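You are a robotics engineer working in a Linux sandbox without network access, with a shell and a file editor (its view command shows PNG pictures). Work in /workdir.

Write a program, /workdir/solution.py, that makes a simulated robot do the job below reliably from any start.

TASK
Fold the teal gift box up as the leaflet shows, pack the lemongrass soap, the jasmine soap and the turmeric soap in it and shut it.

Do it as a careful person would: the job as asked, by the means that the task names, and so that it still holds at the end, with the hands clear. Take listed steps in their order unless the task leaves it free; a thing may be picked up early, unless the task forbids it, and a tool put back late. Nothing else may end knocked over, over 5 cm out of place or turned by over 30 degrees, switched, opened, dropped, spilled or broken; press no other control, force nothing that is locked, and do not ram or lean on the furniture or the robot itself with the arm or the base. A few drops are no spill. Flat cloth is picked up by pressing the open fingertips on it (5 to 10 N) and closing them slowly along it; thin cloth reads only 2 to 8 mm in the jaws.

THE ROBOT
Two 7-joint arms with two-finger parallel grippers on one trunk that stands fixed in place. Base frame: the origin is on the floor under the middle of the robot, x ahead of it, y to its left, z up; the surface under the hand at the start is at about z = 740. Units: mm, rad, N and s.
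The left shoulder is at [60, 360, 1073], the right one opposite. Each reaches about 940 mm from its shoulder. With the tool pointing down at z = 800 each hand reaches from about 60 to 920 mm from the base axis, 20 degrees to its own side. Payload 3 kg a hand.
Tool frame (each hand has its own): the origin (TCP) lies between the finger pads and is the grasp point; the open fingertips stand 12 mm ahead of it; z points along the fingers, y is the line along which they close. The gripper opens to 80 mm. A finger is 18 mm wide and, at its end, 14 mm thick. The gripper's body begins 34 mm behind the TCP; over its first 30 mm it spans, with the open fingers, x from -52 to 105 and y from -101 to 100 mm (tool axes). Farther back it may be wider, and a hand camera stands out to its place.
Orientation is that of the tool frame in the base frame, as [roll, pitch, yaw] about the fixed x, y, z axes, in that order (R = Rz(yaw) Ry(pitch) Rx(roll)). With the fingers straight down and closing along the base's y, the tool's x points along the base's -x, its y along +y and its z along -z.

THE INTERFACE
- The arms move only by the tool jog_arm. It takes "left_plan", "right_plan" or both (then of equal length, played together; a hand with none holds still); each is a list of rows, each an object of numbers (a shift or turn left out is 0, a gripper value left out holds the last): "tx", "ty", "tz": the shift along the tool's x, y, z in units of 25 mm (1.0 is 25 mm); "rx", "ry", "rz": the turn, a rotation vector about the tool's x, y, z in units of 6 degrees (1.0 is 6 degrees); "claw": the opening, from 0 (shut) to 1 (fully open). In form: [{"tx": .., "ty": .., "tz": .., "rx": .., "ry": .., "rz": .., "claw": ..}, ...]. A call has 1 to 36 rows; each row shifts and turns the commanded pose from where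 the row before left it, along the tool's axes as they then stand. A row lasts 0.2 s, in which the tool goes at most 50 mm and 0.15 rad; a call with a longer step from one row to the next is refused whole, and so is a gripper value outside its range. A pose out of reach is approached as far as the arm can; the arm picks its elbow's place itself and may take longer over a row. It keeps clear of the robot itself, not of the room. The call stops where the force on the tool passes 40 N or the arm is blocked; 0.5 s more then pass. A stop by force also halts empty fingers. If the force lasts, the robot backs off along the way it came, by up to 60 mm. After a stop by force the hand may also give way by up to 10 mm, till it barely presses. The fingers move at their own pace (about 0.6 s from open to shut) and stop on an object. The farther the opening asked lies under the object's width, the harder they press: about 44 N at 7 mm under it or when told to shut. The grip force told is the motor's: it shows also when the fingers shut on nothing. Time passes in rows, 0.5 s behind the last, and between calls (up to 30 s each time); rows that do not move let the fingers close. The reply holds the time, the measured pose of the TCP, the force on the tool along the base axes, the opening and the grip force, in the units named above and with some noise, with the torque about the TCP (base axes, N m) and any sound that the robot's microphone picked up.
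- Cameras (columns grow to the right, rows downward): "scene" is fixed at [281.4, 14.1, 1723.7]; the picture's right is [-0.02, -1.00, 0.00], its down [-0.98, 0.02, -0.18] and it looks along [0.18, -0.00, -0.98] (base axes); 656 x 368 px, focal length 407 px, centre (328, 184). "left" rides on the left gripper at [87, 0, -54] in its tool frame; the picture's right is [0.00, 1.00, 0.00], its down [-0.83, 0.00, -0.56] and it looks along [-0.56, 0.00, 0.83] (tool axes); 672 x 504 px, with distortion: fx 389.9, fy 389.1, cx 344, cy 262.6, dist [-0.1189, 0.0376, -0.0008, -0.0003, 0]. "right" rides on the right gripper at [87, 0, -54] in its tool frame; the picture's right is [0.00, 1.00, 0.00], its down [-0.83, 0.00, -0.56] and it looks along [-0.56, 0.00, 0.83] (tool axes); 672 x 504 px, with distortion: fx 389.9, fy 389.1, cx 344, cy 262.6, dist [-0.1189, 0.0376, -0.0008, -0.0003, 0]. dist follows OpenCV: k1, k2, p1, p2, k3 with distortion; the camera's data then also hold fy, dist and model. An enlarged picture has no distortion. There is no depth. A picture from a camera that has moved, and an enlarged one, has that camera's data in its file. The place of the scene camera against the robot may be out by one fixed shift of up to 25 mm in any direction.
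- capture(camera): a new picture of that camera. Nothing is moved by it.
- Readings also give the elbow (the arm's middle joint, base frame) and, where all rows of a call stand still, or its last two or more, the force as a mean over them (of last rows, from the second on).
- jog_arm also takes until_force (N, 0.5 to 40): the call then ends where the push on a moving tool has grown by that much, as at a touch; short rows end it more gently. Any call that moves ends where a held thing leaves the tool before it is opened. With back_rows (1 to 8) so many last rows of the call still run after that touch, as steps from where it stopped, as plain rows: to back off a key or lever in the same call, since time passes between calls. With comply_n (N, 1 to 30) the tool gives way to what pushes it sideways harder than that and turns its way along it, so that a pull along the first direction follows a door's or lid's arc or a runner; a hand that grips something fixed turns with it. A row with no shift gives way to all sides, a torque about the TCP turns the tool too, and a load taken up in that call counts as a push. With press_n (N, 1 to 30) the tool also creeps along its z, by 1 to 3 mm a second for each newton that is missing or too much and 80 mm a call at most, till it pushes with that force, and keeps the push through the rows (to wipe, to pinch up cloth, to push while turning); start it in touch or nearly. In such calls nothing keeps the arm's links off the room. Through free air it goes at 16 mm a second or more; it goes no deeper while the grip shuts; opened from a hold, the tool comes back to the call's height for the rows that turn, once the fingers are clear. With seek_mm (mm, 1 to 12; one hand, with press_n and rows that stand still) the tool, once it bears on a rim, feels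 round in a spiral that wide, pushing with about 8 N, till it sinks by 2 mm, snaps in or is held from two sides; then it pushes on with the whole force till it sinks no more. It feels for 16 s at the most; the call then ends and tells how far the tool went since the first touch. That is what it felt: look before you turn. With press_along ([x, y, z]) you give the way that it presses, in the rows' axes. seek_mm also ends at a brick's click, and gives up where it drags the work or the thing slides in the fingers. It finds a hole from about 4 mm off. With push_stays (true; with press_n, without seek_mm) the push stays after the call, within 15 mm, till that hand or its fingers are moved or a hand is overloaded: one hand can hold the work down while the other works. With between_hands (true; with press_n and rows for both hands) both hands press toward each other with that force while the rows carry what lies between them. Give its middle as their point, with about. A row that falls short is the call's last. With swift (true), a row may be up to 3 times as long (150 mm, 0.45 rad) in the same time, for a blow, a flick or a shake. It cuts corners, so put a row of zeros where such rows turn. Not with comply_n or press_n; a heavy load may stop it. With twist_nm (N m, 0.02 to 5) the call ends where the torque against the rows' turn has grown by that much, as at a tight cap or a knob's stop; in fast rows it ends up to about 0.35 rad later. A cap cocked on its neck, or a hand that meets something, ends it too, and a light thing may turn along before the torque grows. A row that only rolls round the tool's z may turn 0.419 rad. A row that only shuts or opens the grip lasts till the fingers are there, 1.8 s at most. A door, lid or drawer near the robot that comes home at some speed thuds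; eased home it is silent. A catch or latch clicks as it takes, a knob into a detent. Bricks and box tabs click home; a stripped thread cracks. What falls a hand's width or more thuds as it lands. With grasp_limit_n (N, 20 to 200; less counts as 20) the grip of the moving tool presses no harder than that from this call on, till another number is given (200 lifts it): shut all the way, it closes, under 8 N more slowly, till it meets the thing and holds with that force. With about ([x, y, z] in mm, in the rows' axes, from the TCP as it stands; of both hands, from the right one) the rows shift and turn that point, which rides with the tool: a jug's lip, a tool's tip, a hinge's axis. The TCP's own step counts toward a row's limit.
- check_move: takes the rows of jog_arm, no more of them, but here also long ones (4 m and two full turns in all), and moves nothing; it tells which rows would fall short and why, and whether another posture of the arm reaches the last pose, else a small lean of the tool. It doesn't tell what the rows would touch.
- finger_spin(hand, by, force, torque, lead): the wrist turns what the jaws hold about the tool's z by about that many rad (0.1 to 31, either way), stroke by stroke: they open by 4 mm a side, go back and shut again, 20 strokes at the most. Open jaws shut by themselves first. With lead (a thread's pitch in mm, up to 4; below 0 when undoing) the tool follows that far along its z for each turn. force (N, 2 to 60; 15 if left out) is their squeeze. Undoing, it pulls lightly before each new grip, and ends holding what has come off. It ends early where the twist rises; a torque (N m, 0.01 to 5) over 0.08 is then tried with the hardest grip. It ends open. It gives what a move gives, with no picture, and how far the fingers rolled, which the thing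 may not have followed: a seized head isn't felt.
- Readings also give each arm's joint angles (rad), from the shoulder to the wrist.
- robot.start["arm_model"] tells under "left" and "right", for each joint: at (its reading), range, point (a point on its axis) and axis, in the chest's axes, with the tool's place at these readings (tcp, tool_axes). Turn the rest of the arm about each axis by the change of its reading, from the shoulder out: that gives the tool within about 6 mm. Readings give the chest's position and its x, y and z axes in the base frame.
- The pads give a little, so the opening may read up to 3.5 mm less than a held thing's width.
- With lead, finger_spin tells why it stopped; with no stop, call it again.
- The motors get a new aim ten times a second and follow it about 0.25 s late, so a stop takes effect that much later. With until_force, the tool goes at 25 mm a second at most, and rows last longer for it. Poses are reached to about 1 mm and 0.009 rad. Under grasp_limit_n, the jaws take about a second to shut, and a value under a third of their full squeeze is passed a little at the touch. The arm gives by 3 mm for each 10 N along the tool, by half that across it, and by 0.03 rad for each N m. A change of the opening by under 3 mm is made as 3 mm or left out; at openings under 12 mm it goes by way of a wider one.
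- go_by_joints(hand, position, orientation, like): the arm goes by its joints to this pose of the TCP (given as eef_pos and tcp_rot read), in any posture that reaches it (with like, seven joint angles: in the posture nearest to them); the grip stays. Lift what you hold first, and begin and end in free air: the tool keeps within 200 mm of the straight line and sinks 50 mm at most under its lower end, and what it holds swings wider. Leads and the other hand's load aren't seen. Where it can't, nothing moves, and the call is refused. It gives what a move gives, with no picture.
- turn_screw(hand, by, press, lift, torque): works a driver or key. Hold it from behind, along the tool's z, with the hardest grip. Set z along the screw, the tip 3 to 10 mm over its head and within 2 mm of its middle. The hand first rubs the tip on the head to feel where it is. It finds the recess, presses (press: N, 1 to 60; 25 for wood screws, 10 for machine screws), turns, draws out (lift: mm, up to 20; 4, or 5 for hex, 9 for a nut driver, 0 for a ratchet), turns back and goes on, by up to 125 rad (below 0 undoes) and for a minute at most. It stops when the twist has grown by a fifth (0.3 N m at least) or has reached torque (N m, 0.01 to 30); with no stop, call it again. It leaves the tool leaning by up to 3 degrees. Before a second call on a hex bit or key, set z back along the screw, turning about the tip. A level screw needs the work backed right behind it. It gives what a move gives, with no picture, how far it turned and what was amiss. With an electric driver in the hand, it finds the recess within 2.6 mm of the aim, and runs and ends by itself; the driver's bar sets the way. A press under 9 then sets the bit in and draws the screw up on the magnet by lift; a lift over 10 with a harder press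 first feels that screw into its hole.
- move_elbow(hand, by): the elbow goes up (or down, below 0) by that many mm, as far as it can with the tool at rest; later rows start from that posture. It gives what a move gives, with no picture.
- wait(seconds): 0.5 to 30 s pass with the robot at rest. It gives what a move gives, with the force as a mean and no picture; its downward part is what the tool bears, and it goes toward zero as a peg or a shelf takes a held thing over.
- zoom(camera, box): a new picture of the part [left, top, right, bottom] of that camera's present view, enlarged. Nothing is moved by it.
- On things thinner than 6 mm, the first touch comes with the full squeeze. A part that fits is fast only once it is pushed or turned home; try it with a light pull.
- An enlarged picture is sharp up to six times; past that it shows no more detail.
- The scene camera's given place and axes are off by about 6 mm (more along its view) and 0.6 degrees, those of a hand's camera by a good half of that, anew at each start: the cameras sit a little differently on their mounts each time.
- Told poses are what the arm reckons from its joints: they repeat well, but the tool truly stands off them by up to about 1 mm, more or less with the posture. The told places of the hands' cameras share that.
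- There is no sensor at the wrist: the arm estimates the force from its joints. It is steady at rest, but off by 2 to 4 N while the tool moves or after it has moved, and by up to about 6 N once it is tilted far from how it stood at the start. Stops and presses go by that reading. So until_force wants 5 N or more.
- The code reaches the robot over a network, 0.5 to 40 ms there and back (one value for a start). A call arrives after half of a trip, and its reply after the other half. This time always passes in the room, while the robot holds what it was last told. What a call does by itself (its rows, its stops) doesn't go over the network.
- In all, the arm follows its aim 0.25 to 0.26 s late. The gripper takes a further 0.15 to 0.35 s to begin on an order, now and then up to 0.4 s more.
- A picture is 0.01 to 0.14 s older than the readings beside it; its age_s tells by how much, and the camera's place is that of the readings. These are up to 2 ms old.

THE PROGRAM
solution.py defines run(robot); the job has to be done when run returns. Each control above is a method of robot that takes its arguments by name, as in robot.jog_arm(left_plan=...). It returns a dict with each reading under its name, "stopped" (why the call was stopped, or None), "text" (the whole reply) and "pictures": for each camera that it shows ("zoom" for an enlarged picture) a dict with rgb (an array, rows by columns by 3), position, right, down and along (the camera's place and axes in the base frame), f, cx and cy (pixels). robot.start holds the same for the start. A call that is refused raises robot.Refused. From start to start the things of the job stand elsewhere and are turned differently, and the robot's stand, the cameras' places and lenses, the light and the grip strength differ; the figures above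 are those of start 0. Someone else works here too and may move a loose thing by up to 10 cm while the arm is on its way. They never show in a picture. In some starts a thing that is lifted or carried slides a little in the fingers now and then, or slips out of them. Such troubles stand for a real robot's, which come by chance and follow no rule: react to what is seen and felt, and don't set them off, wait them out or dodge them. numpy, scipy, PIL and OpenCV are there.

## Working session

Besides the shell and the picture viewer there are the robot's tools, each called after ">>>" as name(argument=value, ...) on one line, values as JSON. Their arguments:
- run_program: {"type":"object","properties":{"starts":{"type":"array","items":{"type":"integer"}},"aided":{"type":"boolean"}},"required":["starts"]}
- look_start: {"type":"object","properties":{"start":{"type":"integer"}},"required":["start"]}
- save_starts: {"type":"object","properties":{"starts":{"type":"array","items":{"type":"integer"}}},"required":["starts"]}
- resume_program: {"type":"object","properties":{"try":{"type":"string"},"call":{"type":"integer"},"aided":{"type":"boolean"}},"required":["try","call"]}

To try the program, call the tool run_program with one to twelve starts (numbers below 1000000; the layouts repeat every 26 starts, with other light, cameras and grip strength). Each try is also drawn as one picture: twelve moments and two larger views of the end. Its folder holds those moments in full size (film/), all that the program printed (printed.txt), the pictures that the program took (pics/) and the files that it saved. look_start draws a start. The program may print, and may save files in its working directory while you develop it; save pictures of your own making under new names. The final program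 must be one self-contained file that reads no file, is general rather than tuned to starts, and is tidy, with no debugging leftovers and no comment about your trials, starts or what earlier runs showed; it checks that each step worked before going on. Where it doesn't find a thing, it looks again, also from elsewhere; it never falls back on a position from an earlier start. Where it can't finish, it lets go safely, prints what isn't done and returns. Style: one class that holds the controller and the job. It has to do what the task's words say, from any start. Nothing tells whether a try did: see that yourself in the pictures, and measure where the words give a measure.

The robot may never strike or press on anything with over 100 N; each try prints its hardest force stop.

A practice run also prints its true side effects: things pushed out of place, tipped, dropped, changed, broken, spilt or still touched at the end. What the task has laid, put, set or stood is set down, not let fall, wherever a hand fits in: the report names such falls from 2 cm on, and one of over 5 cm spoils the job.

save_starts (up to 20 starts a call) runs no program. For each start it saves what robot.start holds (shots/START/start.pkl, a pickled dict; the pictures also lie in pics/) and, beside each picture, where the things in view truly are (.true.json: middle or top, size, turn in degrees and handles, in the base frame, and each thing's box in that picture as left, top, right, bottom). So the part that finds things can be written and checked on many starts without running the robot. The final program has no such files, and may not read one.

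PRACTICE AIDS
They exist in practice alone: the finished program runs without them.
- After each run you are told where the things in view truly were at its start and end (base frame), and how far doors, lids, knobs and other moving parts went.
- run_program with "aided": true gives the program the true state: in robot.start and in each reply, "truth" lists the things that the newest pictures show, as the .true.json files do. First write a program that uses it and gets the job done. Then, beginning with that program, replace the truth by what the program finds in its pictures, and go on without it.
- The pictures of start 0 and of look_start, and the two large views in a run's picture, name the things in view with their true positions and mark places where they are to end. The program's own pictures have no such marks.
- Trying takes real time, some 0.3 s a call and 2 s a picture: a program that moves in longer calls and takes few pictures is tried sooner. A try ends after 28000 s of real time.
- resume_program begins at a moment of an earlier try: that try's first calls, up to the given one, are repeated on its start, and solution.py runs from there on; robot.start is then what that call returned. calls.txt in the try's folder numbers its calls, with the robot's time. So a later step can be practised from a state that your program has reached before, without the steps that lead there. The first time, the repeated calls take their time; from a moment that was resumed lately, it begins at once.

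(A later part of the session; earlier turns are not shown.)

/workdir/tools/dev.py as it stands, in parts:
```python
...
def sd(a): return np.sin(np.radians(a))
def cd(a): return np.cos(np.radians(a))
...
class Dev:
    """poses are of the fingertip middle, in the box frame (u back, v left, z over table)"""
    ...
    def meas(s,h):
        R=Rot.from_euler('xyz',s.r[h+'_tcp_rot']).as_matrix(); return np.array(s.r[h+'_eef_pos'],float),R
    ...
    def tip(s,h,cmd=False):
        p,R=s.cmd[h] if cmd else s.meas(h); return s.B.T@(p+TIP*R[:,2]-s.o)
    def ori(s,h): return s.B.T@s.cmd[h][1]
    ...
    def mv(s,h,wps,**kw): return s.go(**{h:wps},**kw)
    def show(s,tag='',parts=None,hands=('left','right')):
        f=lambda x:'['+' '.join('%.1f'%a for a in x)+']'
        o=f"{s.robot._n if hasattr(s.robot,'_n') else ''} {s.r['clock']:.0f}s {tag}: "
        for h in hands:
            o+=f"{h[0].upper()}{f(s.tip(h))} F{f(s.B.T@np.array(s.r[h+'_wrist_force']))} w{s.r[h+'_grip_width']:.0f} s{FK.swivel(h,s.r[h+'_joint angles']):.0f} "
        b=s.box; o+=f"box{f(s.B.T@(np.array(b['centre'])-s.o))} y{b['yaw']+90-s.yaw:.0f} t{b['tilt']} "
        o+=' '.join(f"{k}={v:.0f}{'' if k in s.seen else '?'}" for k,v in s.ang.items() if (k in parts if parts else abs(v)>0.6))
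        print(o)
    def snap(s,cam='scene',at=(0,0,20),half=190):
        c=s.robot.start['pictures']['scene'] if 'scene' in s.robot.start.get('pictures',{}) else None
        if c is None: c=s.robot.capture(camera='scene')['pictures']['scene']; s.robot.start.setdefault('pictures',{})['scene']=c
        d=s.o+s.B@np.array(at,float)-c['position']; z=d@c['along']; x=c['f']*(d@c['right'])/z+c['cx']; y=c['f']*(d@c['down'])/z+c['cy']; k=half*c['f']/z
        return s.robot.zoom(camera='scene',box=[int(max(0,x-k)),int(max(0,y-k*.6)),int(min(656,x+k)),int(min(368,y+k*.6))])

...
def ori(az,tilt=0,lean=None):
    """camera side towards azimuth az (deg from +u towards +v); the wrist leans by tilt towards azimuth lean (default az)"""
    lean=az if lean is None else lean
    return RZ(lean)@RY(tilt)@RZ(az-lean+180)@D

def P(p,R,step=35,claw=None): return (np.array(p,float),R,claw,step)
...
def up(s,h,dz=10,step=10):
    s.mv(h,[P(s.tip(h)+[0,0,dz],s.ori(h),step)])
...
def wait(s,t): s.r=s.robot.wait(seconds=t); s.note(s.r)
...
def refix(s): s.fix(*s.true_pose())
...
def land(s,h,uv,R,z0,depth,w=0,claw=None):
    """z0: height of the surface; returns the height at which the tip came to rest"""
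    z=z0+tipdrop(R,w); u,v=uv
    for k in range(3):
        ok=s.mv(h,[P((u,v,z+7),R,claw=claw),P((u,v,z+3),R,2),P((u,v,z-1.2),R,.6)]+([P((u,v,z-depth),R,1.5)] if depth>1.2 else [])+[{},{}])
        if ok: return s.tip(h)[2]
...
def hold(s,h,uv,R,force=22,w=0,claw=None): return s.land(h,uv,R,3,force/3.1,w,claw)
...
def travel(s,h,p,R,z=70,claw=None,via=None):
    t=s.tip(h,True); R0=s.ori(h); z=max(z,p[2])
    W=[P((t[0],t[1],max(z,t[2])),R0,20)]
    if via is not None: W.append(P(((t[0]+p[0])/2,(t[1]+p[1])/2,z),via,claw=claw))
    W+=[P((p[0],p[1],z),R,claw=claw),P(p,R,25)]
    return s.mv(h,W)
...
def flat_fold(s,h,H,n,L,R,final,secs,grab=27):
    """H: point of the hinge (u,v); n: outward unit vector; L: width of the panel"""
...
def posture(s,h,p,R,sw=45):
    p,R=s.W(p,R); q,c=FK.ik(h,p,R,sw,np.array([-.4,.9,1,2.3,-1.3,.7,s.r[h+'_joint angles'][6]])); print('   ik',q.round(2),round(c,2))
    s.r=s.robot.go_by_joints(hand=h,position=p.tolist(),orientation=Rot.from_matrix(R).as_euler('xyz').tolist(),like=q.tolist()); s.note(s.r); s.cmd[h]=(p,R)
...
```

>>> run_program(starts=[0], aided=true)

```text
start 0: the program ran to its end; ended at 110 s after 36 calls; force stops 0; side effects: gift box is still touched; picture: runs/020_start0/film.png
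truly, at the start (base frame, mm): teal gift box middle [400.0, 65.0, 741.0], turned -80.0 degrees; lemongrass soap middle [513.0, 276.0, 752.0], turned 161.0 degrees; teal gift box inside top [401.0, 66.0, 743.0], turned -80.0 degrees; jasmine soap middle [374.0, 290.0, 752.0], turned -78.0 degrees; turmeric soap middle [471.0, -196.0, 752.0], turned 174.0 degrees; teal gift box right side middle [419.0, -49.0, 741.0], turned to 0.0 degrees (shut 90.0, open 0.0); teal gift box right front ear middle [338.0, -63.0, 741.0], turned to 0.0 degrees (shut 90.0, open 0.0); teal gift box right back ear middle [498.0, -36.0, 741.0], turned to 0.0 degrees (shut 90.0, open 0.0); teal gift box front wall middle [319.0, 52.0, 741.0], turned to -0.0 degrees (shut 90.0, open 0.0); teal gift box back wall middle [480.0, 79.0, 741.0], turned to -0.0 degrees (shut 90.0, open 0.0); teal gift box wall top middle [297.0, 48.0, 741.0], turned to -0.0 degrees (shut 90.0, open 0.0); teal gift box left lid wing middle [540.0, 197.0, 741.0], turned to 0.0 degrees (shut 90.0, open 0.0); teal gift box inner wall middle [275.0, 44.0, 741.0], turned to 0.0 degrees (shut 90.0, open 0.0); teal gift box right lid wing middle [575.0, -13.0, 741.0], turned to 0.0 degrees (shut 90.0, open 0.0); teal gift box left back ear middle [460.0, 193.0, 741.0], turned to 0.0 degrees (shut 90.0, open 0.0); teal gift box lid middle [555.0, 91.0, 741.0], turned to -0.0 degrees (shut 90.0, open 0.0)
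truly, at the end (base frame, mm): teal gift box middle [429.0, 38.0, 741.0], turned -94.0 degrees; lemongrass soap middle [513.0, 276.0, 752.0], turned 161.0 degrees; jasmine soap middle [374.0, 290.0, 752.0], turned -78.0 degrees; turmeric soap middle [471.0, -196.0, 752.0], turned 174.0 degrees; teal gift box left side middle [437.0, 138.0, 761.0], turned to 81.0 degrees (shut 90.0, open 0.0); teal gift box right side middle [422.0, -61.0, 761.0], turned to 81.1 degrees (shut 90.0, open 0.0); teal gift box front wall middle [348.0, 44.0, 742.0], turned to 0.1 degrees (shut 90.0, open 0.0); teal gift box left front ear middle [355.0, 136.0, 762.0], turned to 18.0 degrees (shut 90.0, open 0.0); teal gift box right front ear middle [340.0, -55.0, 761.0], turned to -1.4 degrees (shut 90.0, open 0.0); teal gift box wall top middle [326.0, 46.0, 742.0], turned to -0.4 degrees (shut 90.0, open 0.0); teal gift box back wall middle [511.0, 32.0, 742.0], turned to 0.1 degrees (shut 90.0, open 0.0); teal gift box inner wall middle [303.0, 48.0, 742.0], turned to 1.4 degrees (shut 90.0, open 0.0); teal gift box left back ear middle [517.0, 132.0, 761.0], turned to -1.4 degrees (shut 90.0, open 0.0); teal gift box lid middle [586.0, 26.0, 742.0], turned to -0.1 degrees (shut 90.0, open 0.0); teal gift box right lid wing middle [581.0, -80.0, 742.0], turned to 0.4 degrees (shut 90.0, open 0.0); teal gift box left lid wing middle [597.0, 132.0, 742.0], turned to 0.0 degrees (shut 90.0, open 0.0)
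truly, parts that move: teal gift box right side turns from 90 (shut) to 0 (open) degrees: 0 at the start, 0 to 139.4 on the way, 81.1 at the end; teal gift box right front ear turns from 90 (shut) to 0 (open) degrees: 0 at the start, -10.8 to 0 on the way, -1.4 at the end; teal gift box right back ear turns from 90 (shut) to 0 (open) degrees: 0 at the start, -10.8 to 0 on the way, -1.4 at the end; teal gift box front wall turns from 90 (shut) to 0 (open) degrees: -0 at the start, -3.9 to 0.3 on the way, 0.1 at the end; teal gift box back wall turns from 90 (shut) to 0 (open) degrees: -0 at the start, -0 to 1 on the way, 0.1 at the end; teal gift box wall top turns from 90 (shut) to 0 (open) degrees: -0 at the start, -0.4 to 2 on the way, -0.4 at the end; teal gift box left lid wing turns from 90 (shut) to 0 (open) degrees: 0 at the start, 0 to 0 on the way, 0 at the end; teal gift box inner wall turns from 90 (shut) to 0 (open) degrees: 0 at the start, 0 to 1.9 on the way, 1.4 at the end
[399.76198583  65.28718503 740.        ] 9.530475445539972
   ik [-0.96  0.78  1.57  2.52 -1.04  0.95  1.21] 0.0
   ik [-1.66  0.79  1.71  2.83 -1.03  0.65 -0.42] 0.0
3 7s post: L[20.3 150.2 150.3] F[0.8 -0.2 0.9] w80 s45 R[-20.1 -154.9 150.3] F[1.3 -1.6 0.2] w80 s43 box[0.2 -0.3 1.0] y0 t0 
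5 13s hold: L[25.1 41.5 4.7] F[-0.4 3.5 20.1] w0 s35 R[-20.2 -155.1 150.4] F[-0.0 -1.9 0.5] w80 s42 box[0.2 -0.3 1.0] y0 t0 
8 21s lift z0=0.0: R[-20.2 -141.4 22.8] F[-0.5 -8.3 0.7] w0 s42 box[0.2 -0.3 1.0] y-1 t0 RS=34
9 23s off: box[0.2 -0.3 1.0] y-1 t0 RS=12
11 35s over 146: R[-19.5 -89.2 19.6] F[0.6 -4.3 8.5] w0 s44 box[0.2 -0.3 1.0] y-1 t0 RS=139 RFE=-11 RBE=-11
12 37s rest: box[0.2 -0.3 1.0] y-1 t0 RS=81 RFE=-1 RBE=-1
17 52s hold: L[-21.4 154.6 70.5] F[0.2 0.1 2.7] w0 s10 R[25.2 -41.9 4.9] F[-2.2 -4.4 18.7] w0 s59 box[0.4 -0.2 1.0] y-0 t0 RS=81 RFE=-1 RBE=-1
20 60s lift z0=0.0: L[-21.1 140.3 24.0] F[-0.4 8.1 2.1] w0 s13 box[0.4 -0.2 1.0] y-0 t0 RS=81 RFE=-1 RBE=-1 LS=37
21 63s off: box[0.4 -0.2 1.0] y1 t0 RS=81 RFE=-1 RBE=-1 LS=14
23 74s over 146: L[-20.3 88.8 20.2] F[-0.3 3.1 10.4] w0 s16 box[0.4 -0.2 1.0] y1 t0 RS=81 RFE=-1 RBE=-1 LBE=-10 LS=139 LFE=-10
24 77s rest: box[0.4 -0.2 1.0] y1 t0 RS=81 RFE=-1 RBE=-1 LBE=-1 LS=81 LFE=-1
28 90s ear in: L[-35.0 97.5 16.4] F[-10.0 15.7 9.4] w28 s-18 box[30.2 -34.5 2.0] y-15 t1 RS=81 RFE=-1 RBE=-1 FW=-4 BW=1 WT=2 IW=2 LBE=-1 LS=109 LFE=14
30 95s ear over: L[-33.7 92.0 16.7] F[-6.7 15.7 6.7] w21 s-18 box[30.2 -34.5 3.0] y-15 t1 RS=81 RFE=-1 RBE=-1 FW=-4 BW=1 WT=2 IW=1 LBE=-1 LS=105 LFE=20
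31 97s ear rest: box[28.6 -32.2 1.0] y-15 t0 RS=81 RFE=-1 RBE=-1 WT=1 IW=1 LBE=-1 LS=81 LFE=21
33 103s ear in: L[33.0 94.5 17.7] F[8.9 5.7 5.7] w29 s-19 box[24.6 -31.5 2.0] y-13 t0 RS=81 RFE=-1 RBE=-1 FW=-2 WT=1 IW=1 LBE=-1 LS=100 LFE=20
35 108s ear over: L[31.3 89.8 17.8] F[2.1 7.9 7.8] w21 s-19 box[24.6 -31.5 2.0] y-13 t0 RS=81 RFE=-1 RBE=-1 FW=-2 WT=1 IW=1 LBE=-1 LS=102 LFE=18
36 110s ear rest: box[24.6 -31.5 1.0] y-13 t0 RS=81 RFE=-1 RBE=-1 IW=1 LBE=-1 LS=81 LFE=18
```

```bash
cd /workdir; cat >> tools/dev.py <<'E'
def ear(s,h,su,sv,final,secs,r=33,z=6):
    def pose(th,st=8,back=0,zz=z):
        e=np.array([-cd(th),sd(th)]); n=np.array([-sd(th),-cd(th)])
        turn=np.clip((th-75)/(final-75),0,1)*(180-final)      # hand's long axis from the wall's direction
        y=np.array([cd(turn),sd(turn)]); x=np.array([-y[1],y[0]])
        a,b=r*e+n*(1.5+back+13.5*abs(n@y)+8.8*abs(n@x))
        lean=8*max(0,1-th/75)
        return P((su*(58.2-a),sv*(96.5-b),zz+1.2*(lean/8)),ori(sv*90+su*sv*turn,lean),st)
    w=pose(0,back=16); s.travel(h,w[0],w[1],claw=0)
    s.mv(h,[pose(a) for a in np.arange(0,61,10)]+[{}]); s.show('ear 60',hands=(h,))
    s.mv(h,[pose(a) for a in np.arange(70,final,10)]+[pose(final),{},{}])
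    if secs: s.wait(secs)
    s.show('ear over',hands=(h,))
    s.mv(h,[pose(a) for a in np.arange(final-10,69,-12)]+[pose(70,back=4),pose(70,12,back=8,zz=60)]); s.show('ear rest',hands=())
Dev.ear=ear
E
cat > solution.py <<'E'
import sys; sys.path.insert(0,'/workdir/tools')
from dev import *
def run(robot):
    d=Dev(robot); d.refix(); print(d.o,d.yaw)
    A=ori(180); HL=ori(90,8); HR=ori(-90,8)
    d.posture('right',(-20,-155,150),A); d.posture('left',(20,150,150),HL); d.refix()
    d.travel('left',(28,45,20),HL,claw=0); d.hold('left',(28,45),HL); d.show('hold')
    d.flat_fold('right',(-22,-96.5),(0,-1),39,A,146,8)
    d.travel('right',(20,-130,110),HR); d.up('left',10,3); d.travel('left',(-20,155,110),A); d.posture('left',(-20,155,110),A)
    d.refix(); d.travel('right',(28,-45,20),HR); d.hold('right',(28,-45),HR); d.show('hold')
    d.flat_fold('left',(-22,96.5),(0,1),39,A,146,8)
    d.travel('left',(-90,130,90),ori(90))
    d.up('right',10,3); d.hold('right',(0,-60),HR,18); d.show('hold')
    d.ear('left',-1,1,150,3)
    d.ear('left',1,1,150,3)
    d.snap()
E
```

```text
(no output)
```

>>> run_program(starts=[12], aided=true)

```text
start 12: the program ran to its end; ended at 123 s after 38 calls; force stops 0; side effects: gift box is still touched; picture: runs/021_start12/film.png
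truly, at the start (base frame, mm): teal gift box middle [514.0, -57.0, 741.0], turned -76.0 degrees; lemongrass soap middle [485.0, 247.0, 752.0], turned -11.0 degrees; teal gift box inside top [515.0, -57.0, 743.0], turned -76.0 degrees; jasmine soap middle [645.0, 323.0, 752.0], turned -120.0 degrees; turmeric soap middle [412.0, -336.0, 752.0], turned -154.0 degrees; teal gift box right side middle [541.0, -170.0, 741.0], turned to 0.0 degrees (shut 90.0, open 0.0); teal gift box right back ear middle [619.0, -151.0, 741.0], turned to 0.0 degrees (shut 90.0, open 0.0); teal gift box right front ear middle [461.0, -189.0, 741.0], turned to 0.0 degrees (shut 90.0, open 0.0); teal gift box back wall middle [593.0, -38.0, 741.0], turned to -0.0 degrees (shut 90.0, open 0.0); teal gift box front wall middle [435.0, -76.0, 741.0], turned to -0.0 degrees (shut 90.0, open 0.0); teal gift box right lid wing middle [694.0, -123.0, 741.0], turned to 0.0 degrees (shut 90.0, open 0.0); teal gift box wall top middle [412.0, -82.0, 741.0], turned to -0.0 degrees (shut 90.0, open 0.0); teal gift box lid middle [667.0, -20.0, 741.0], turned to -0.0 degrees (shut 90.0, open 0.0); teal gift box inner wall middle [391.0, -87.0, 741.0], turned to 0.0 degrees (shut 90.0, open 0.0); teal gift box left back ear middle [565.0, 74.0, 741.0], turned to 0.0 degrees (shut 90.0, open 0.0); teal gift box left lid wing middle [644.0, 83.0, 741.0], turned to 0.0 degrees (shut 90.0, open 0.0)
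truly, at the end (base frame, mm): teal gift box middle [545.0, -97.0, 741.0], turned -84.0 degrees; lemongrass soap middle [485.0, 247.0, 752.0], turned -11.0 degrees; teal gift box inside top [547.0, -97.0, 743.0], turned -84.0 degrees; jasmine soap middle [645.0, 323.0, 752.0], turned -120.0 degrees; turmeric soap middle [412.0, -336.0, 752.0], turned -154.0 degrees; teal gift box left back ear middle [616.0, 10.0, 761.0], turned to -1.2 degrees (shut 90.0, open 0.0); teal gift box front wall middle [464.0, -105.0, 742.0], turned to 0.0 degrees (shut 90.0, open 0.0); teal gift box left side middle [536.0, 2.0, 761.0], turned to 82.0 degrees (shut 90.0, open 0.0); teal gift box right side middle [555.0, -196.0, 761.0], turned to 82.0 degrees (shut 90.0, open 0.0); teal gift box wall top middle [441.0, -107.0, 742.0], turned to -0.1 degrees (shut 90.0, open 0.0); teal gift box back wall middle [626.0, -89.0, 742.0], turned to 0.0 degrees (shut 90.0, open 0.0); teal gift box right front ear middle [473.0, -204.0, 761.0], turned to -0.9 degrees (shut 90.0, open 0.0); teal gift box inner wall middle [419.0, -109.0, 742.0], turned to 0.6 degrees (shut 90.0, open 0.0); teal gift box left lid wing middle [694.0, 24.0, 742.0], turned to 0.0 degrees (shut 90.0, open 0.0); teal gift box left front ear middle [455.0, -11.0, 761.0], turned to 11.9 degrees (shut 90.0, open 0.0); teal gift box lid middle [702.0, -82.0, 742.0], turned to 0.0 degrees (shut 90.0, open 0.0)
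truly, parts that move: teal gift box right side turns from 90 (shut) to 0 (open) degrees: 0 at the start, 0 to 138.9 on the way, 82 at the end; teal gift box right back ear turns from 90 (shut) to 0 (open) degrees: 0 at the start, -9.7 to 0 on the way, -0.9 at the end; teal gift box right front ear turns from 90 (shut) to 0 (open) degrees: 0 at the start, -9.7 to 0 on the way, -0.9 at the end; teal gift box back wall turns from 90 (shut) to 0 (open) degrees: -0 at the start, -0 to 1.3 on the way, 0 at the end; teal gift box front wall turns from 90 (shut) to 0 (open) degrees: -0 at the start, -5.5 to -0 on the way, 0 at the end; teal gift box right lid wing turns from 90 (shut) to 0 (open) degrees: 0 at the start, 0 to 0 on the way, 0 at the end; teal gift box wall top turns from 90 (shut) to 0 (open) degrees: -0 at the start, -0.1 to 3.9 on the way, -0.1 at the end; teal gift box lid turns from 90 (shut) to 0 (open) degrees: -0 at the start, -0 to -0 on the way, 0 at the end
[513.75865705 -57.33249655 740.        ] 13.590612522745827
   ik [-1.12  0.79  1.43  2.34 -1.01  0.98  0.75] 0.0
   ik [-0.89  0.8   1.39  2.34 -1.02  0.82 -0.14] 0.0
5 12s hold: L[28.1 44.9 4.4] F[-3.6 5.5 20.1] w0 s45 R[-20.4 -154.6 150.1] F[-1.1 0.9 1.0] w80 s42 box[0.2 0.3 1.0] y0 t0 
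8 21s lift z0=-0.1: R[-22.5 -141.8 22.8] F[-2.6 -6.8 0.7] w0 s42 box[0.2 0.3 1.0] y-1 t0 RS=35
9 23s off: box[0.0 -0.7 1.0] y-1 t0 RS=13
11 37s over 146: R[-21.9 -89.5 20.4] F[-1.1 -3.7 6.3] w0 s44 box[0.2 0.3 1.0] y-1 t0 RS=139 RBE=-10 RFE=-10
12 40s rest: box[0.0 -0.7 1.0] y-1 t0 RS=82 RBE=-1 RFE=-1
   ik [-0.78  0.82  1.33  2.37 -1.11  0.91  1.57] 0.0
18 56s hold: L[-21.5 154.9 110.1] F[-0.6 0.5 0.6] w0 s42 R[28.2 -45.2 3.6] F[-5.1 -2.7 17.2] w0 s60 box[0.1 0.3 1.0] y-0 t0 RS=82 RBE=-1 RFE=-1
21 65s lift z0=0.6: L[-22.4 141.3 23.4] F[-0.8 6.2 -0.1] w0 s43 box[-0.1 -0.7 1.0] y1 t0 RS=82 RBE=-1 RFE=-1 LS=34
22 67s off: box[-0.1 -0.7 1.0] y1 t0 RS=82 RBE=-1 RFE=-1 LS=12
24 81s over 146: L[-22.1 89.5 20.5] F[-0.1 3.9 8.6] w0 s45 box[0.9 -0.9 1.0] y1 t0 RS=82 RBE=-1 RFE=-1 LBE=-9 LS=139 LFE=-9
25 84s rest: box[0.9 -0.9 1.0] y1 t0 RS=82 RBE=-1 RFE=-1 LBE=-1 LS=82 LFE=-1
28 93s hold: L[-90.0 130.6 90.0] F[-0.5 0.2 2.0] w0 s53 R[0.6 -60.1 3.8] F[-3.4 -1.3 13.4] w0 s59 box[-0.1 -0.7 1.0] y1 t0 RS=82 RBE=-1 RFE=-1 LBE=-1? LS=82 LFE=-1
30 97s ear 60: L[-94.1 81.7 7.6] F[-11.0 21.6 9.0] w0 s55 box[2.4 -7.4 3.0] y2 t1 RS=82 RBE=-1 RFE=-1 BW=1 FW=-6 WT=4 LBE=-1? LS=104 LFE=26
32 104s ear over: L[-37.8 72.2 7.5] F[-10.0 11.1 7.9] w0 s57 box[27.7 -44.2 3.0] y-13 t1 RS=82 RBE=-1 RFE=-1 BW=1 FW=-4 WT=3 LBE=-1 LS=102 LFE=27
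33 108s ear rest: box[21.1 -41.6 1.0] y-7 t0 RS=82 RBE=-1 RFE=-1 WT=1 LBE=-1 LS=82 LFE=13
35 112s ear 60: L[89.5 77.3 6.5] F[-0.4 0.7 0.8] w0 s58 box[21.1 -41.6 1.0] y-7 t0 RS=82 RBE=-1 RFE=-1 WT=1 LBE=-1 LS=82 LFE=13
37 119s ear over: L[34.3 70.9 6.1] F[1.2 0.3 0.4] w0 s55 box[17.5 -43.8 1.0] y-4 t0 RS=82 RBE=-1 RFE=-1 LBE=-1 LS=97 LFE=12
38 123s ear rest: box[21.1 -45.7 1.0] y-7 t0 RS=82 RBE=-1 RFE=-1 LBE=-1 LS=82 LFE=12
```

```bash
cd /workdir; cat > solution.py <<'E'
import sys; sys.path.insert(0,'/workdir/tools')
from dev import *
def run(robot):
    d=Dev(robot); d.refix(); h='left'; R=ori(90,8)
    d.travel(h,(-95,125,7.2),R)
    for v in np.arange(112,80,-3):
        d.mv(h,[P((-95,v,7.2),R,3),{}]); d.show('v%d'%v,hands=(h,),parts=('LS','LFE','FW'))
        if d.ang['LS']>99: break
    d.snap(at=(-70,90,20),half=110); robot.capture(camera='left'); robot.capture(camera='right')
E
```

```text
(no output)
```

>>> resume_program(try="021_start12", call=27, aided=true)

```text
start 12: the program ran to its end; ended at 106 s after 16 calls; force stops 0; side effects: gift box is still touched; gift box left front ear is still touched; picture: runs/022_start12/film.png
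truly, at the start (base frame, mm): teal gift box middle [514.0, -57.0, 741.0], turned -76.0 degrees; lemongrass soap middle [485.0, 247.0, 752.0], turned -11.0 degrees; teal gift box inside top [515.0, -57.0, 743.0], turned -76.0 degrees; jasmine soap middle [645.0, 323.0, 752.0], turned -120.0 degrees; turmeric soap middle [412.0, -336.0, 752.0], turned -154.0 degrees; teal gift box right side middle [541.0, -170.0, 741.0], turned to 0.0 degrees (shut 90.0, open 0.0); teal gift box right back ear middle [619.0, -151.0, 741.0], turned to 0.0 degrees (shut 90.0, open 0.0); teal gift box right front ear middle [461.0, -189.0, 741.0], turned to 0.0 degrees (shut 90.0, open 0.0); teal gift box back wall middle [593.0, -38.0, 741.0], turned to -0.0 degrees (shut 90.0, open 0.0); teal gift box front wall middle [435.0, -76.0, 741.0], turned to -0.0 degrees (shut 90.0, open 0.0); teal gift box right lid wing middle [694.0, -123.0, 741.0], turned to 0.0 degrees (shut 90.0, open 0.0); teal gift box wall top middle [412.0, -82.0, 741.0], turned to -0.0 degrees (shut 90.0, open 0.0); teal gift box lid middle [667.0, -20.0, 741.0], turned to -0.0 degrees (shut 90.0, open 0.0); teal gift box inner wall middle [391.0, -87.0, 741.0], turned to 0.0 degrees (shut 90.0, open 0.0); teal gift box left back ear middle [565.0, 74.0, 741.0], turned to 0.0 degrees (shut 90.0, open 0.0); teal gift box left lid wing middle [644.0, 83.0, 741.0], turned to 0.0 degrees (shut 90.0, open 0.0)
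truly, at the end (base frame, mm): teal gift box middle [515.0, -60.0, 742.0], turned -75.0 degrees; lemongrass soap middle [485.0, 247.0, 752.0], turned -11.0 degrees; teal gift box inside top [517.0, -60.0, 743.0], turned -75.0 degrees; jasmine soap middle [645.0, 323.0, 752.0], turned -120.0 degrees; turmeric soap middle [412.0, -336.0, 752.0], turned -154.0 degrees; teal gift box left front ear middle [419.0, -2.0, 760.0], turned to 33.8 degrees (shut 90.0, open 0.0); teal gift box right side middle [540.0, -156.0, 761.0], turned to 82.1 degrees (shut 90.0, open 0.0); teal gift box right back ear middle [618.0, -136.0, 760.0], turned to -0.9 degrees (shut 90.0, open 0.0); teal gift box right front ear middle [461.0, -177.0, 762.0], turned to -0.9 degrees (shut 90.0, open 0.0); teal gift box wall top middle [414.0, -87.0, 741.0], turned to 1.5 degrees (shut 90.0, open 0.0); teal gift box front wall middle [437.0, -81.0, 742.0], turned to -1.9 degrees (shut 90.0, open 0.0); teal gift box left side middle [491.0, 31.0, 762.0], turned to 96.5 degrees (shut 90.0, open 0.0); teal gift box inner wall middle [393.0, -92.0, 741.0], turned to -0.0 degrees (shut 90.0, open 0.0); teal gift box back wall middle [594.0, -40.0, 741.0], turned to 0.5 degrees (shut 90.0, open 0.0); teal gift box right lid wing middle [697.0, -123.0, 742.0], turned to 0.0 degrees (shut 90.0, open 0.0); teal gift box lid middle [667.0, -20.0, 742.0], turned to 0.0 degrees (shut 90.0, open 0.0)
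truly, parts that move: teal gift box right side turns from 90 (shut) to 0 (open) degrees: 0 at the start, 0 to 138.9 on the way, 82.1 at the end; teal gift box right back ear turns from 90 (shut) to 0 (open) degrees: 0 at the start, -9.7 to 0 on the way, -0.9 at the end; teal gift box right front ear turns from 90 (shut) to 0 (open) degrees: 0 at the start, -9.7 to 0 on the way, -0.9 at the end; teal gift box back wall turns from 90 (shut) to 0 (open) degrees: -0 at the start, -0 to 0.5 on the way, 0.5 at the end; teal gift box front wall turns from 90 (shut) to 0 (open) degrees: -0 at the start, -1.9 to -0 on the way, -1.9 at the end; teal gift box right lid wing turns from 90 (shut) to 0 (open) degrees: 0 at the start, 0 to 0 on the way, 0 at the end; teal gift box wall top turns from 90 (shut) to 0 (open) degrees: -0 at the start, -0 to 1.5 on the way, 1.5 at the end; teal gift box lid turns from 90 (shut) to 0 (open) degrees: -0 at the start, -0 to -0 on the way, 0 at the end
3 96s v112: L[-95.7 111.5 7.1] F[0.5 0.5 0.7] w0 s55 box[-0.5 -0.2 1.0] y0 t0 LFE=-1 FW=0 LS=82
4 97s v109: L[-95.0 108.8 6.9] F[-0.3 1.0 1.2] w0 s55 box[0.5 -0.4 1.0] y0 t0 LFE=1 FW=0 LS=82
5 98s v106: L[-95.7 105.3 7.3] F[-0.2 1.9 1.0] w0 s55 box[0.5 -0.4 1.0] y0 t0 LFE=4 FW=0 LS=86
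6 99s v103: L[-95.8 102.4 6.8] F[-0.7 1.4 0.4] w0 s55 box[0.5 -0.4 1.0] y0 t0 LFE=10 FW=0 LS=87
7 100s v100: L[-95.0 99.6 7.0] F[-0.8 2.1 0.3] w0 s56 box[0.5 -0.4 1.0] y0 t0 LFE=16 FW=0 LS=89
8 101s v97: L[-95.3 96.6 7.0] F[0.2 2.3 1.1] w0 s56 box[0.5 -0.4 1.0] y0 t0 LFE=22 FW=0 LS=91
9 102s v94: L[-95.5 93.6 6.9] F[-0.2 2.2 0.7] w0 s56 box[0.5 -0.4 1.0] y0 t0 LFE=27 FW=0 LS=92
10 103s v91: L[-95.2 90.7 6.9] F[-0.0 2.4 0.9] w0 s56 box[0.5 -0.4 1.0] y0 t0 LFE=32 FW=0 LS=94
11 104s v88: L[-95.7 89.1 6.9] F[-1.0 7.8 1.7] w0 s56 box[0.5 -0.4 2.0] y0 t0 LFE=32 FW=-0 LS=94
12 105s v85: L[-96.2 86.6 7.1] F[-3.3 10.7 2.5] w0 s56 box[-0.0 -2.4 2.0] y0 t0 LFE=33 FW=-1 LS=96
13 106s v82: L[-96.2 84.8 7.3] F[-5.0 12.4 3.4] w0 s56 box[-0.0 -2.4 2.0] y1 t0 LFE=34 FW=-2 LS=96
```

```bash
cd /workdir; cat >> tools/dev.py <<'E'
def ear(s,h,su,sv,final,secs,r=40,z=21):
    def pose(th,st=8,zz=z,claw=None):
        e=np.array([su*cd(th),-sv*sd(th)])
        return P((su*58.2+r*e[0],sv*96.5+r*e[1],zz),ori(np.degrees(np.arctan2(-e[1],-e[0]))),st,claw)
    w=pose(0); s.travel(h,w[0],w[1],claw=36,via=ori(sv*90))
    s.mv(h,[{'claw':0},{}]); s.show('ear grip',hands=(h,))
    s.mv(h,[pose(a) for a in np.arange(7.5,final,7.5)]+[pose(final),{},{}])
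    if secs: s.wait(secs)
    s.show('ear over',hands=(h,))
    s.mv(h,[pose(a) for a in np.arange(final-7.5,87,-7.5)]+[pose(87),{'claw':30},pose(87,12,zz=60)]); s.show('ear rest',hands=())
Dev.ear=ear
E
cat > solution.py <<'E'
import sys; sys.path.insert(0,'/workdir/tools')
from dev import *
def run(robot):
    d=Dev(robot); d.refix(); HL=ori(90,8); HR=ori(-90,8)
    d.ear('left',-1,1,146,3)
    d.ear('left',1,1,146,6)
    d.travel('left',(0,150,90),HL); d.up('right',10,3); d.travel('right',(-90,-150,90),ori(-90)); d.refix(); 
    d.travel('left',(0,55,20),HL,claw=0); d.hold('left',(0,55),HL,18); d.show('hold')
    d.ear('right',1,-1,146,10)
    d.ear('right',-1,-1,140,6)
    d.snap()
E
```

```text
(no output)
```

>>> resume_program(try="021_start12", call=27, aided=true)

```text
start 12: the program crashed; ended at 148 s after 17 calls; force stops 0; side effects: gift box is still touched; gift box right back ear is still touched; picture: runs/023_start12/film.png
truly, at the start (base frame, mm): teal gift box middle [514.0, -57.0, 741.0], turned -76.0 degrees; lemongrass soap middle [485.0, 247.0, 752.0], turned -11.0 degrees; teal gift box inside top [515.0, -57.0, 743.0], turned -76.0 degrees; jasmine soap middle [645.0, 323.0, 752.0], turned -120.0 degrees; turmeric soap middle [412.0, -336.0, 752.0], turned -154.0 degrees; teal gift box right side middle [541.0, -170.0, 741.0], turned to 0.0 degrees (shut 90.0, open 0.0); teal gift box right back ear middle [619.0, -151.0, 741.0], turned to 0.0 degrees (shut 90.0, open 0.0); teal gift box right front ear middle [461.0, -189.0, 741.0], turned to 0.0 degrees (shut 90.0, open 0.0); teal gift box back wall middle [593.0, -38.0, 741.0], turned to -0.0 degrees (shut 90.0, open 0.0); teal gift box front wall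 middle [435.0, -76.0, 741.0], turned to -0.0 degrees (shut 90.0, open 0.0); teal gift box right lid wing middle [694.0, -123.0, 741.0], turned to 0.0 degrees (shut 90.0, open 0.0); teal gift box wall top middle [412.0, -82.0, 741.0], turned to -0.0 degrees (shut 90.0, open 0.0); teal gift box lid middle [667.0, -20.0, 741.0], turned to -0.0 degrees (shut 90.0, open 0.0); teal gift box inner wall middle [391.0, -87.0, 741.0], turned to 0.0 degrees (shut 90.0, open 0.0); teal gift box left back ear middle [565.0, 74.0, 741.0], turned to 0.0 degrees (shut 90.0, open 0.0); teal gift box left lid wing middle [644.0, 83.0, 741.0], turned to 0.0 degrees (shut 90.0, open 0.0)
truly, at the end (base frame, mm): teal gift box middle [514.0, -58.0, 741.0], turned -76.0 degrees; lemongrass soap middle [485.0, 247.0, 752.0], turned -11.0 degrees; teal gift box inside top [516.0, -57.0, 743.0], turned -76.0 degrees; jasmine soap middle [645.0, 323.0, 752.0], turned -120.0 degrees; turmeric soap middle [412.0, -336.0, 752.0], turned -154.0 degrees; teal gift box right back ear middle [615.0, -132.0, 761.0], turned to 0.0 degrees (shut 90.0, open 0.0); teal gift box left side middle [490.0, 38.0, 761.0], turned to 82.2 degrees (shut 90.0, open 0.0); teal gift box left front ear middle [437.0, 1.0, 764.0], turned to 83.0 degrees (shut 90.0, open 0.0); teal gift box left back ear middle [554.0, 31.0, 764.0], turned to 85.4 degrees (shut 90.0, open 0.0); teal gift box right lid wing middle [695.0, -123.0, 742.0], turned to 0.2 degrees (shut 90.0, open 0.0); teal gift box right side middle [537.0, -151.0, 761.0], turned to 90.1 degrees (shut 90.0, open 0.0); teal gift box front wall middle [435.0, -77.0, 742.0], turned to 0.0 degrees (shut 90.0, open 0.0); teal gift box back wall middle [593.0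, -38.0, 742.0], turned to 0.0 degrees (shut 90.0, open 0.0); teal gift box lid middle [667.0, -20.0, 742.0], turned to -0.0 degrees (shut 90.0, open 0.0); teal gift box wall top middle [413.0, -83.0, 742.0], turned to -0.0 degrees (shut 90.0, open 0.0); teal gift box inner wall middle [391.0, -88.0, 742.0], turned to -0.0 degrees (shut 90.0, open 0.0)
truly, parts that move: teal gift box right side turns from 90 (shut) to 0 (open) degrees: 0 at the start, 0 to 90.1 on the way, 90.1 at the end; teal gift box right back ear turns from 90 (shut) to 0 (open) degrees: 0 at the start, -0.9 to 0 on the way, 0 at the end; teal gift box right front ear turns from 90 (shut) to 0 (open) degrees: 0 at the start, -0.9 to 0 on the way, -0.9 at the end; teal gift box back wall turns from 90 (shut) to 0 (open) degrees: -0 at the start, -0 to -0 on the way, 0 at the end; teal gift box front wall turns from 90 (shut) to 0 (open) degrees: -0 at the start, -0 to -0 on the way, 0 at the end; teal gift box right lid wing turns from 90 (shut) to 0 (open) degrees: 0 at the start, 0 to 0.2 on the way, 0.2 at the end; teal gift box wall top turns from 90 (shut) to 0 (open) degrees: -0 at the start, -0 to -0 on the way, -0 at the end; teal gift box lid turns from 90 (shut) to 0 (open) degrees: -0 at the start, -0 to -0 on the way, -0 at the end
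3 98s ear grip: L[-99.5 96.1 20.6] F[-1.4 1.4 1.3] w2 s61 box[0.5 -0.4 1.0] y0 t0 RS=82 RBE=-1 RFE=-1 LS=90
   CLEARANCE hands 3 body/bump floor 21 fin
5 107s ear over: L[-25.6 73.7 20.9] F[2.3 -2.1 2.0] w2 s54 box[-1.2 1.0 1.0] y1 t0 RS=82 LFE=145 RBE=-1 RFE=-1 LS=89 LBE=-1
6 110s ear rest: box[-1.2 1.0 1.0] y0 t0 RS=82 LFE=83 RBE=-1 RFE=-1 LS=82 LBE=-1
8 116s ear grip: L[97.7 97.0 19.3] F[-0.2 3.1 1.9] w2 s50 box[-1.2 1.0 1.0] y0 t0 RS=82 LFE=83? RBE=-1 RFE=-1 LS=91 LBE=2
   CLEARANCE hands 3 body/bump floor 21 fin
10 128s ear over: L[25.5 73.2 19.6] F[0.5 3.3 0.1] w2 s62 box[0.5 -0.4 2.0] y0 t0 RS=82 LFE=83 RBE=-1 RFE=-1 LS=90 LBE=145
11 131s ear rest: box[-0.5 -0.2 1.0] y0 t0 RS=82 LFE=83 RBE=-1 RFE=-1 LS=82 LBE=85
16 142s hold: L[0.2 53.4 4.5] F[0.1 2.5 17.1] w0 s59 R[-90.2 -150.3 84.2] F[-0.7 0.8 0.4] w0 s53 box[-0.1 -0.3 1.0] y0 t0 RS=82 LFE=83 RBE=-1? RFE=-1 LS=82 LBE=85
18 148s ear grip: R[97.9 -96.6 15.5] F[0.6 -0.2 1.9] w3 s49 box[-0.1 -0.3 1.0] y0 t0 RS=90 LFE=83 RFE=-1? LS=82 LBE=85
   CLEARANCE hands -1 body/bump floor 16 fin
collision
```

```bash
cd /workdir; cat > tools/chain.py <<'E'
import numpy as np
from scipy.optimize import brentq
def ang(t): return t if t<14 else (t-8.7)/.38
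def solve(L,F,phi,cap=90):
    th=np.zeros(3)
    for it in range(3000):
        c=np.cumsum(th); P=np.vstack([[0,0],np.cumsum(np.c_[-np.cos(np.radians(c)),np.sin(np.radians(c))]*np.array(L)[:,None],0)])
        M=F*(np.cos(np.radians(phi))*(P[3,1]-P[:3,1])+np.sin(np.radians(phi))*(P[:3,0]-P[3,0]))
        n=np.array([max(0,ang(m)) for m in M]); n[0]=min(n[0],cap); th+=.05*(n-th)
    return th,P[3]
for L,k,Fs in (((39,7,39.5),5.5,(1,2,2.3,2.6,3,3.4,4,5)),((39,113,29.5),5.5,(.5,.8,1,1.2,1.4,1.6,2))):
  for phi in (40,25):
    print(L,phi)
    for F in Fs:
        th,e=solve(L,F/k,phi); print('  F',F,th.round(),e.round(),'r',np.hypot(*e).round(1),'a',np.degrees(np.arctan2(e[1],-e[0])).round())
E
python3 tools/chain.py
```

```text
(39, 7, 39.5) 40
  F 1 [13.  8.  7.] [-79.  30.] r 84.9 a 21.0
  F 2 [53. 16. 12.] [-32.  77.] r 83.2 a 67.0
  F 2.3 [60. 17. 13.] [-21.  80.] r 82.8 a 75.0
  F 2.6 [65. 18. 13.] [-13.  82.] r 82.6 a 81.0
  F 3 [71. 19. 13.] [-4. 82.] r 82.5 a 87.0
  F 3.4 [76. 19. 13.] [ 4. 82.] r 82.4 a 92.0
  F 4 [82. 19. 13.] [12. 82.] r 82.5 a 98.0
  F 5 [90. 18. 12.] [22. 80.] r 82.8 a 105.0
(39, 7, 39.5) 25
  F 1 [10.  6.  5.] [-82.  23.] r 85.1 a 16.0
  F 2 [55. 19. 13.] [-26.  78.] r 82.5 a 72.0
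  F 2.3 [64. 21. 14.] [-12.  81.] r 81.9 a 81.0
  F 2.6 [70. 22. 14.] [-2. 82.] r 81.7 a 89.0
  F 3 [77. 23. 14.] [ 9. 81.] r 81.5 a 96.0
  F 3.4 [83. 23. 14.] [17. 80.] r 81.5 a 102.0
  F 4 [90. 22. 14.] [26. 77.] r 81.6 a 109.0
  F 5 [90. 26. 15.] [29. 75.] r 80.5 a 111.0
(39, 113, 29.5) 40
  F 0.5 [17. 12.  3.] [-161.   81.] r 180.7 a 27.0
  F 0.8 [43. 28.  4.] [-74. 161.] r 177.6 a 65.0
  F 1 [51. 33.  4.] [-36. 172.] r 176.2 a 78.0
  F 1.2 [58. 36.  4.] [-10. 175.] r 175.3 a 87.0
  F 1.4 [63. 37.  4.] [  9. 175.] r 174.8 a 93.0
  F 1.6 [67. 38.  4.] [ 24. 173.] r 174.4 a 98.0
  F 2 [73. 39.  4.] [ 44. 168.] r 174.2 a 105.0
(39, 113, 29.5) 25
  F 0.5 [11.  9.  2.] [-171.   59.] r 181.0 a 19.0
  F 0.8 [45. 31.  4.] [-62. 166.] r 176.9 a 69.0
  F 1 [55. 37.  5.] [-14. 174.] r 174.8 a 86.0
  F 1.2 [63. 40.  5.] [ 17. 173.] r 173.6 a 96.0
  F 1.4 [68. 42.  5.] [ 39. 168.] r 172.9 a 103.0
  F 1.6 [73. 43.  5.] [ 54. 164.] r 172.4 a 108.0
  F 2 [80. 44.  5.] [ 76. 154.] r 172.1 a 116.0
```

```bash
cd /workdir; cat >> tools/dev.py <<'E'
def up(s,h,dz=10,step=10):
    s.mv(h,[P(s.tip(h)+[0,0,dz],s.ori(h),step)])
    if np.linalg.norm(s.cmd[h][0]-s.meas(h)[0])>1.5: s.cmd[h]=(s.meas(h)[0],s.cmd[h][1])
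Dev.up=up
def dd(a): return np.array([-cd(a),sd(a)])
def front(s,h,V,R):
    pt=lambda u,z,st=6,w=0,claw=None: P((u-13.5-w/2,V,z),R,st,claw)
    s.travel(h,pt(-153,10)[0],R,claw=0)
    z0=s.land(h,pt(-153,0)[0][:2],R,0,1.2)
    def arc(a,r,below,w=0): return pt(-61.5-r*cd(a)-1.5*sd(a),max(z0+.3,z0+1.5+r*sd(a)-1.5*cd(a)-below),w=w)
    s.mv(h,[pt(-152,z0+.3),pt(-144,z0+.3,2),{}]+[arc(a,82.5-a/15,-.3) for a in np.arange(2,31,2)]+[{}]); s.show('lift z0=%.1f'%z0,hands=(h,))
    W=28
    s.mv(h,[pt(-150,s.tip(h)[2]-10),pt(-154,z0+5,w=W,claw=W),pt(-154,z0+2,w=W),{},{}]); s.show('off',hands=())
    s.mv(h,[arc(a,82.5-a/15,11,W) for a in np.arange(10,69,4)]+[{}]); s.show('68',hands=(h,))
    def on(f,c,r=28.5):
        p=np.array([-61.5,1.5])+39*dd(f)+7*dd(f+.58*c)+r*dd(f+c)+1.5*dd(f+c-90); return pt(p[0],p[1],w=W)
    s.mv(h,[on(*x) for x in ((60,42),(70,44),(80,47),(88,53),(92,62),(92,75))]+[{}]); s.show('over',hands=(h,))
    return pt,on,W
Dev.front=front
E
cat > solution.py <<'E'
import sys; sys.path.insert(0,'/workdir/tools')
from dev import *
def run(robot):
    d=Dev(robot); d.refix(); HL=ori(90,8); HR=ori(-90,8)
    d.travel('left',(0,150,90),HL); d.up('right',10,3); d.travel('right',(-90,-150,90),ori(-90)); d.refix(); 
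    d.travel('left',(0,63,20),HL,claw=0); d.hold('left',(0,63),HL,18); d.show('hold')
    d.ear('right',1,-1,146,6)
    d.ear('right',-1,-1,146,6)
    d.travel('right',(-170,-58,90),ori(-90)); d.up('left',10,3)
    H=ori(0,18); d.travel('left',(28,66,20),H); d.refix(); d.hold('left',(28,66),H,24); d.show('hold')
    pt,on,W=d.front('right',-58,ori(-90))
    d.snap()
    d.up('left',10,3); d.travel('left',(60,150,110),ori(90)); d.show('released',hands=('right',))
    d.mv('right',[on(92,90),pt(-24.5,40,3,W),{}]); d.show('flat',hands=('right',))
    d.mv('right',[pt(-24.5,28,3,W),{}]); d.show('28',hands=('right',))
    d.mv('right',[pt(-24.5,15,3,W),{}]); d.show('15',hands=('right',))
    d.mv('right',[pt(-58+13.5,15,2,0,0),{},{},{}]); d.show('pinch',hands=('right',))
    d.mv('right',[{'claw':30},pt(-58+13.5,70,10)]); d.show('end',hands=('right',)); d.snap()
E
```

```text
(no output)
```

>>> resume_program(try="023_start12", call=37, aided=true)

```text
start 12: the program crashed; ended at 218 s after 28 calls; force stops 0; side effects: none; picture: runs/024_start12/film.png
truly, at the start (base frame, mm): teal gift box middle [514.0, -57.0, 741.0], turned -76.0 degrees; lemongrass soap middle [485.0, 247.0, 752.0], turned -11.0 degrees; teal gift box inside top [515.0, -57.0, 743.0], turned -76.0 degrees; jasmine soap middle [645.0, 323.0, 752.0], turned -120.0 degrees; turmeric soap middle [412.0, -336.0, 752.0], turned -154.0 degrees; teal gift box right side middle [541.0, -170.0, 741.0], turned to 0.0 degrees (shut 90.0, open 0.0); teal gift box right back ear middle [619.0, -151.0, 741.0], turned to 0.0 degrees (shut 90.0, open 0.0); teal gift box right front ear middle [461.0, -189.0, 741.0], turned to 0.0 degrees (shut 90.0, open 0.0); teal gift box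 back wall middle [593.0, -38.0, 741.0], turned to -0.0 degrees (shut 90.0, open 0.0); teal gift box front wall middle [435.0, -76.0, 741.0], turned to -0.0 degrees (shut 90.0, open 0.0); teal gift box right lid wing middle [694.0, -123.0, 741.0], turned to 0.0 degrees (shut 90.0, open 0.0); teal gift box wall top middle [412.0, -82.0, 741.0], turned to -0.0 degrees (shut 90.0, open 0.0); teal gift box lid middle [667.0, -20.0, 741.0], turned to -0.0 degrees (shut 90.0, open 0.0); teal gift box inner wall middle [391.0, -87.0, 741.0], turned to 0.0 degrees (shut 90.0, open 0.0); teal gift box left back ear middle [565.0, 74.0, 741.0], turned to 0.0 degrees (shut 90.0, open 0.0); teal gift box left lid wing middle [644.0, 83.0, 741.0], turned to 0.0 degrees (shut 90.0, open 0.0)
truly, at the end (base frame, mm): teal gift box middle [516.0, -59.0, 741.0], turned -76.0 degrees; lemongrass soap middle [485.0, 247.0, 752.0], turned -11.0 degrees; teal gift box inside top [517.0, -59.0, 743.0], turned -76.0 degrees; jasmine soap middle [645.0, 323.0, 752.0], turned -120.0 degrees; teal gift box left back ear middle [555.0, 30.0, 764.0], turned to 85.4 degrees (shut 90.0, open 0.0); teal gift box left side middle [491.0, 37.0, 761.0], turned to 82.2 degrees (shut 90.0, open 0.0); teal gift box right front ear middle [476.0, -146.0, 764.0], turned to 85.5 degrees (shut 90.0, open 0.0); teal gift box right side middle [540.0, -155.0, 761.0], turned to 82.4 degrees (shut 90.0, open 0.0); teal gift box back wall middle [594.0, -39.0, 741.0], turned to 0.0 degrees (shut 90.0, open 0.0); teal gift box front wall middle [437.0, -79.0, 743.0], turned to 3.7 degrees (shut 90.0, open 0.0); teal gift box left front ear middle [438.0, -1.0, 764.0], turned to 82.9 degrees (shut 90.0, open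 0.0); teal gift box wall top middle [415.0, -84.0, 744.0], turned to 1.1 degrees (shut 90.0, open 0.0); teal gift box inner wall middle [393.0, -90.0, 747.0], turned to 1.1 degrees (shut 90.0, open 0.0); teal gift box right back ear middle [592.0, -119.0, 764.0], turned to 85.5 degrees (shut 90.0, open 0.0); teal gift box left lid wing middle [645.0, 83.0, 742.0], turned to 0.0 degrees (shut 90.0, open 0.0); teal gift box lid middle [668.0, -21.0, 742.0], turned to 0.0 degrees (shut 90.0, open 0.0)
truly, parts that move: teal gift box right side turns from 90 (shut) to 0 (open) degrees: 0 at the start, 0 to 90.5 on the way, 82.4 at the end; teal gift box right back ear turns from 90 (shut) to 0 (open) degrees: 0 at the start, -0.9 to 145.4 on the way, 85.5 at the end; teal gift box right front ear turns from 90 (shut) to 0 (open) degrees: 0 at the start, -0.9 to 145.4 on the way, 85.5 at the end; teal gift box back wall turns from 90 (shut) to 0 (open) degrees: -0 at the start, -0 to -0 on the way, 0 at the end; teal gift box front wall turns from 90 (shut) to 0 (open) degrees: -0 at the start, -0 to 17.2 on the way, 3.7 at the end; teal gift box right lid wing turns from 90 (shut) to 0 (open) degrees: 0 at the start, 0 to 0.2 on the way, 0.2 at the end; teal gift box wall top turns from 90 (shut) to 0 (open) degrees: -0 at the start, -0.8 to 12.1 on the way, 1.1 at the end; teal gift box lid turns from 90 (shut) to 0 (open) degrees: -0 at the start, -0 to -0 on the way, 0 at the end
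6 142s hold: L[-0.2 62.2 4.7] F[0.7 1.8 14.5] w0 s59 R[-89.4 -149.9 90.0] F[-0.7 1.3 1.0] w0 s53 box[0.2 -0.1 1.0] y0 t0 RS=82 LBE=85 RBE=-1? LS=82 RFE=-1 LFE=83
8 148s ear grip: R[98.4 -96.8 20.5] F[1.0 -0.7 0.2] w2 s49 box[0.2 -0.1 1.0] y0 t0 RS=90 LBE=85 LS=82 RFE=-1? LFE=83
   CLEARANCE hands 7 body/bump floor 16 fin
10 160s ear over: R[26.0 -74.1 20.4] F[0.1 -0.7 1.3] w2 s59 box[0.2 -0.1 1.0] y0 t0 RS=89 LBE=85 RBE=145 LS=82 RFE=-1 LFE=83
11 163s ear rest: box[0.2 -0.1 1.0] y0 t0 RS=82 LBE=85 RBE=86 LS=82 RFE=-1? LFE=83
13 169s ear grip: R[-98.0 -96.7 20.7] F[-1.5 -2.0 1.7] w2 s60 box[0.2 -0.1 1.0] y0 t0 RS=90 LBE=85 RBE=86 LS=82 LFE=83
   CLEARANCE hands 7 body/bump floor 16 fin
15 180s ear over: R[-24.9 -73.8 20.7] F[0.4 1.2 -0.6] w2 s57 box[0.2 -0.1 1.0] y0 t0 RS=90 LBE=85 RBE=86 LS=82 RFE=145 LFE=83
16 184s ear rest: box[0.2 -0.1 1.0] y0 t0 RS=82 LBE=85 RBE=86 LS=82 RFE=86 LFE=83
20 196s hold: L[28.0 65.6 6.1] F[-5.3 7.4 23.6] w0 s70 R[-169.3 -57.5 89.9] F[-0.4 1.0 0.1] w30 s58 box[0.0 -1.1 1.0] y0 t0 RS=82? LBE=85 RBE=86 LS=82 RFE=86 LFE=83
23 205s lift z0=-0.2: R[-147.0 -57.9 40.8] F[-6.7 -2.3 1.4] w0 s57 box[1.0 -1.3 1.0] y0 t0 RS=82? LBE=85 RBE=86 LS=82 RFE=86 FW=17 WT=12 LFE=83 IW=11
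24 208s off: box[1.0 -1.3 1.0] y0 t0 RS=82? LBE=85 RBE=86 LS=82 RFE=86 FW=1 WT=-1 LFE=83
25 212s 68: R[-122.2 -57.3 61.8] F[-1.7 0.5 0.4] w28 s58 box[2.0 -1.5 1.0] y0 t0 RS=82 LBE=85 RBE=86? LS=82 RFE=86 FW=4 WT=1 LFE=83 IW=1
   CLEARANCE hands 4 body/body floor 13 fin
26 216s over: R[-55.4 -56.8 53.3] F[-1.1 0.5 1.0] w28 s59 box[2.0 -1.5 1.0] y0 t0 RS=82 LBE=85 RBE=86 LS=82 RFE=86 FW=4 WT=1 LFE=83 IW=1
   CLEARANCE hands 3 body/body floor 15 fin
   CLEARANCE hands -3 l7b/body floor 50 fin
collision
```

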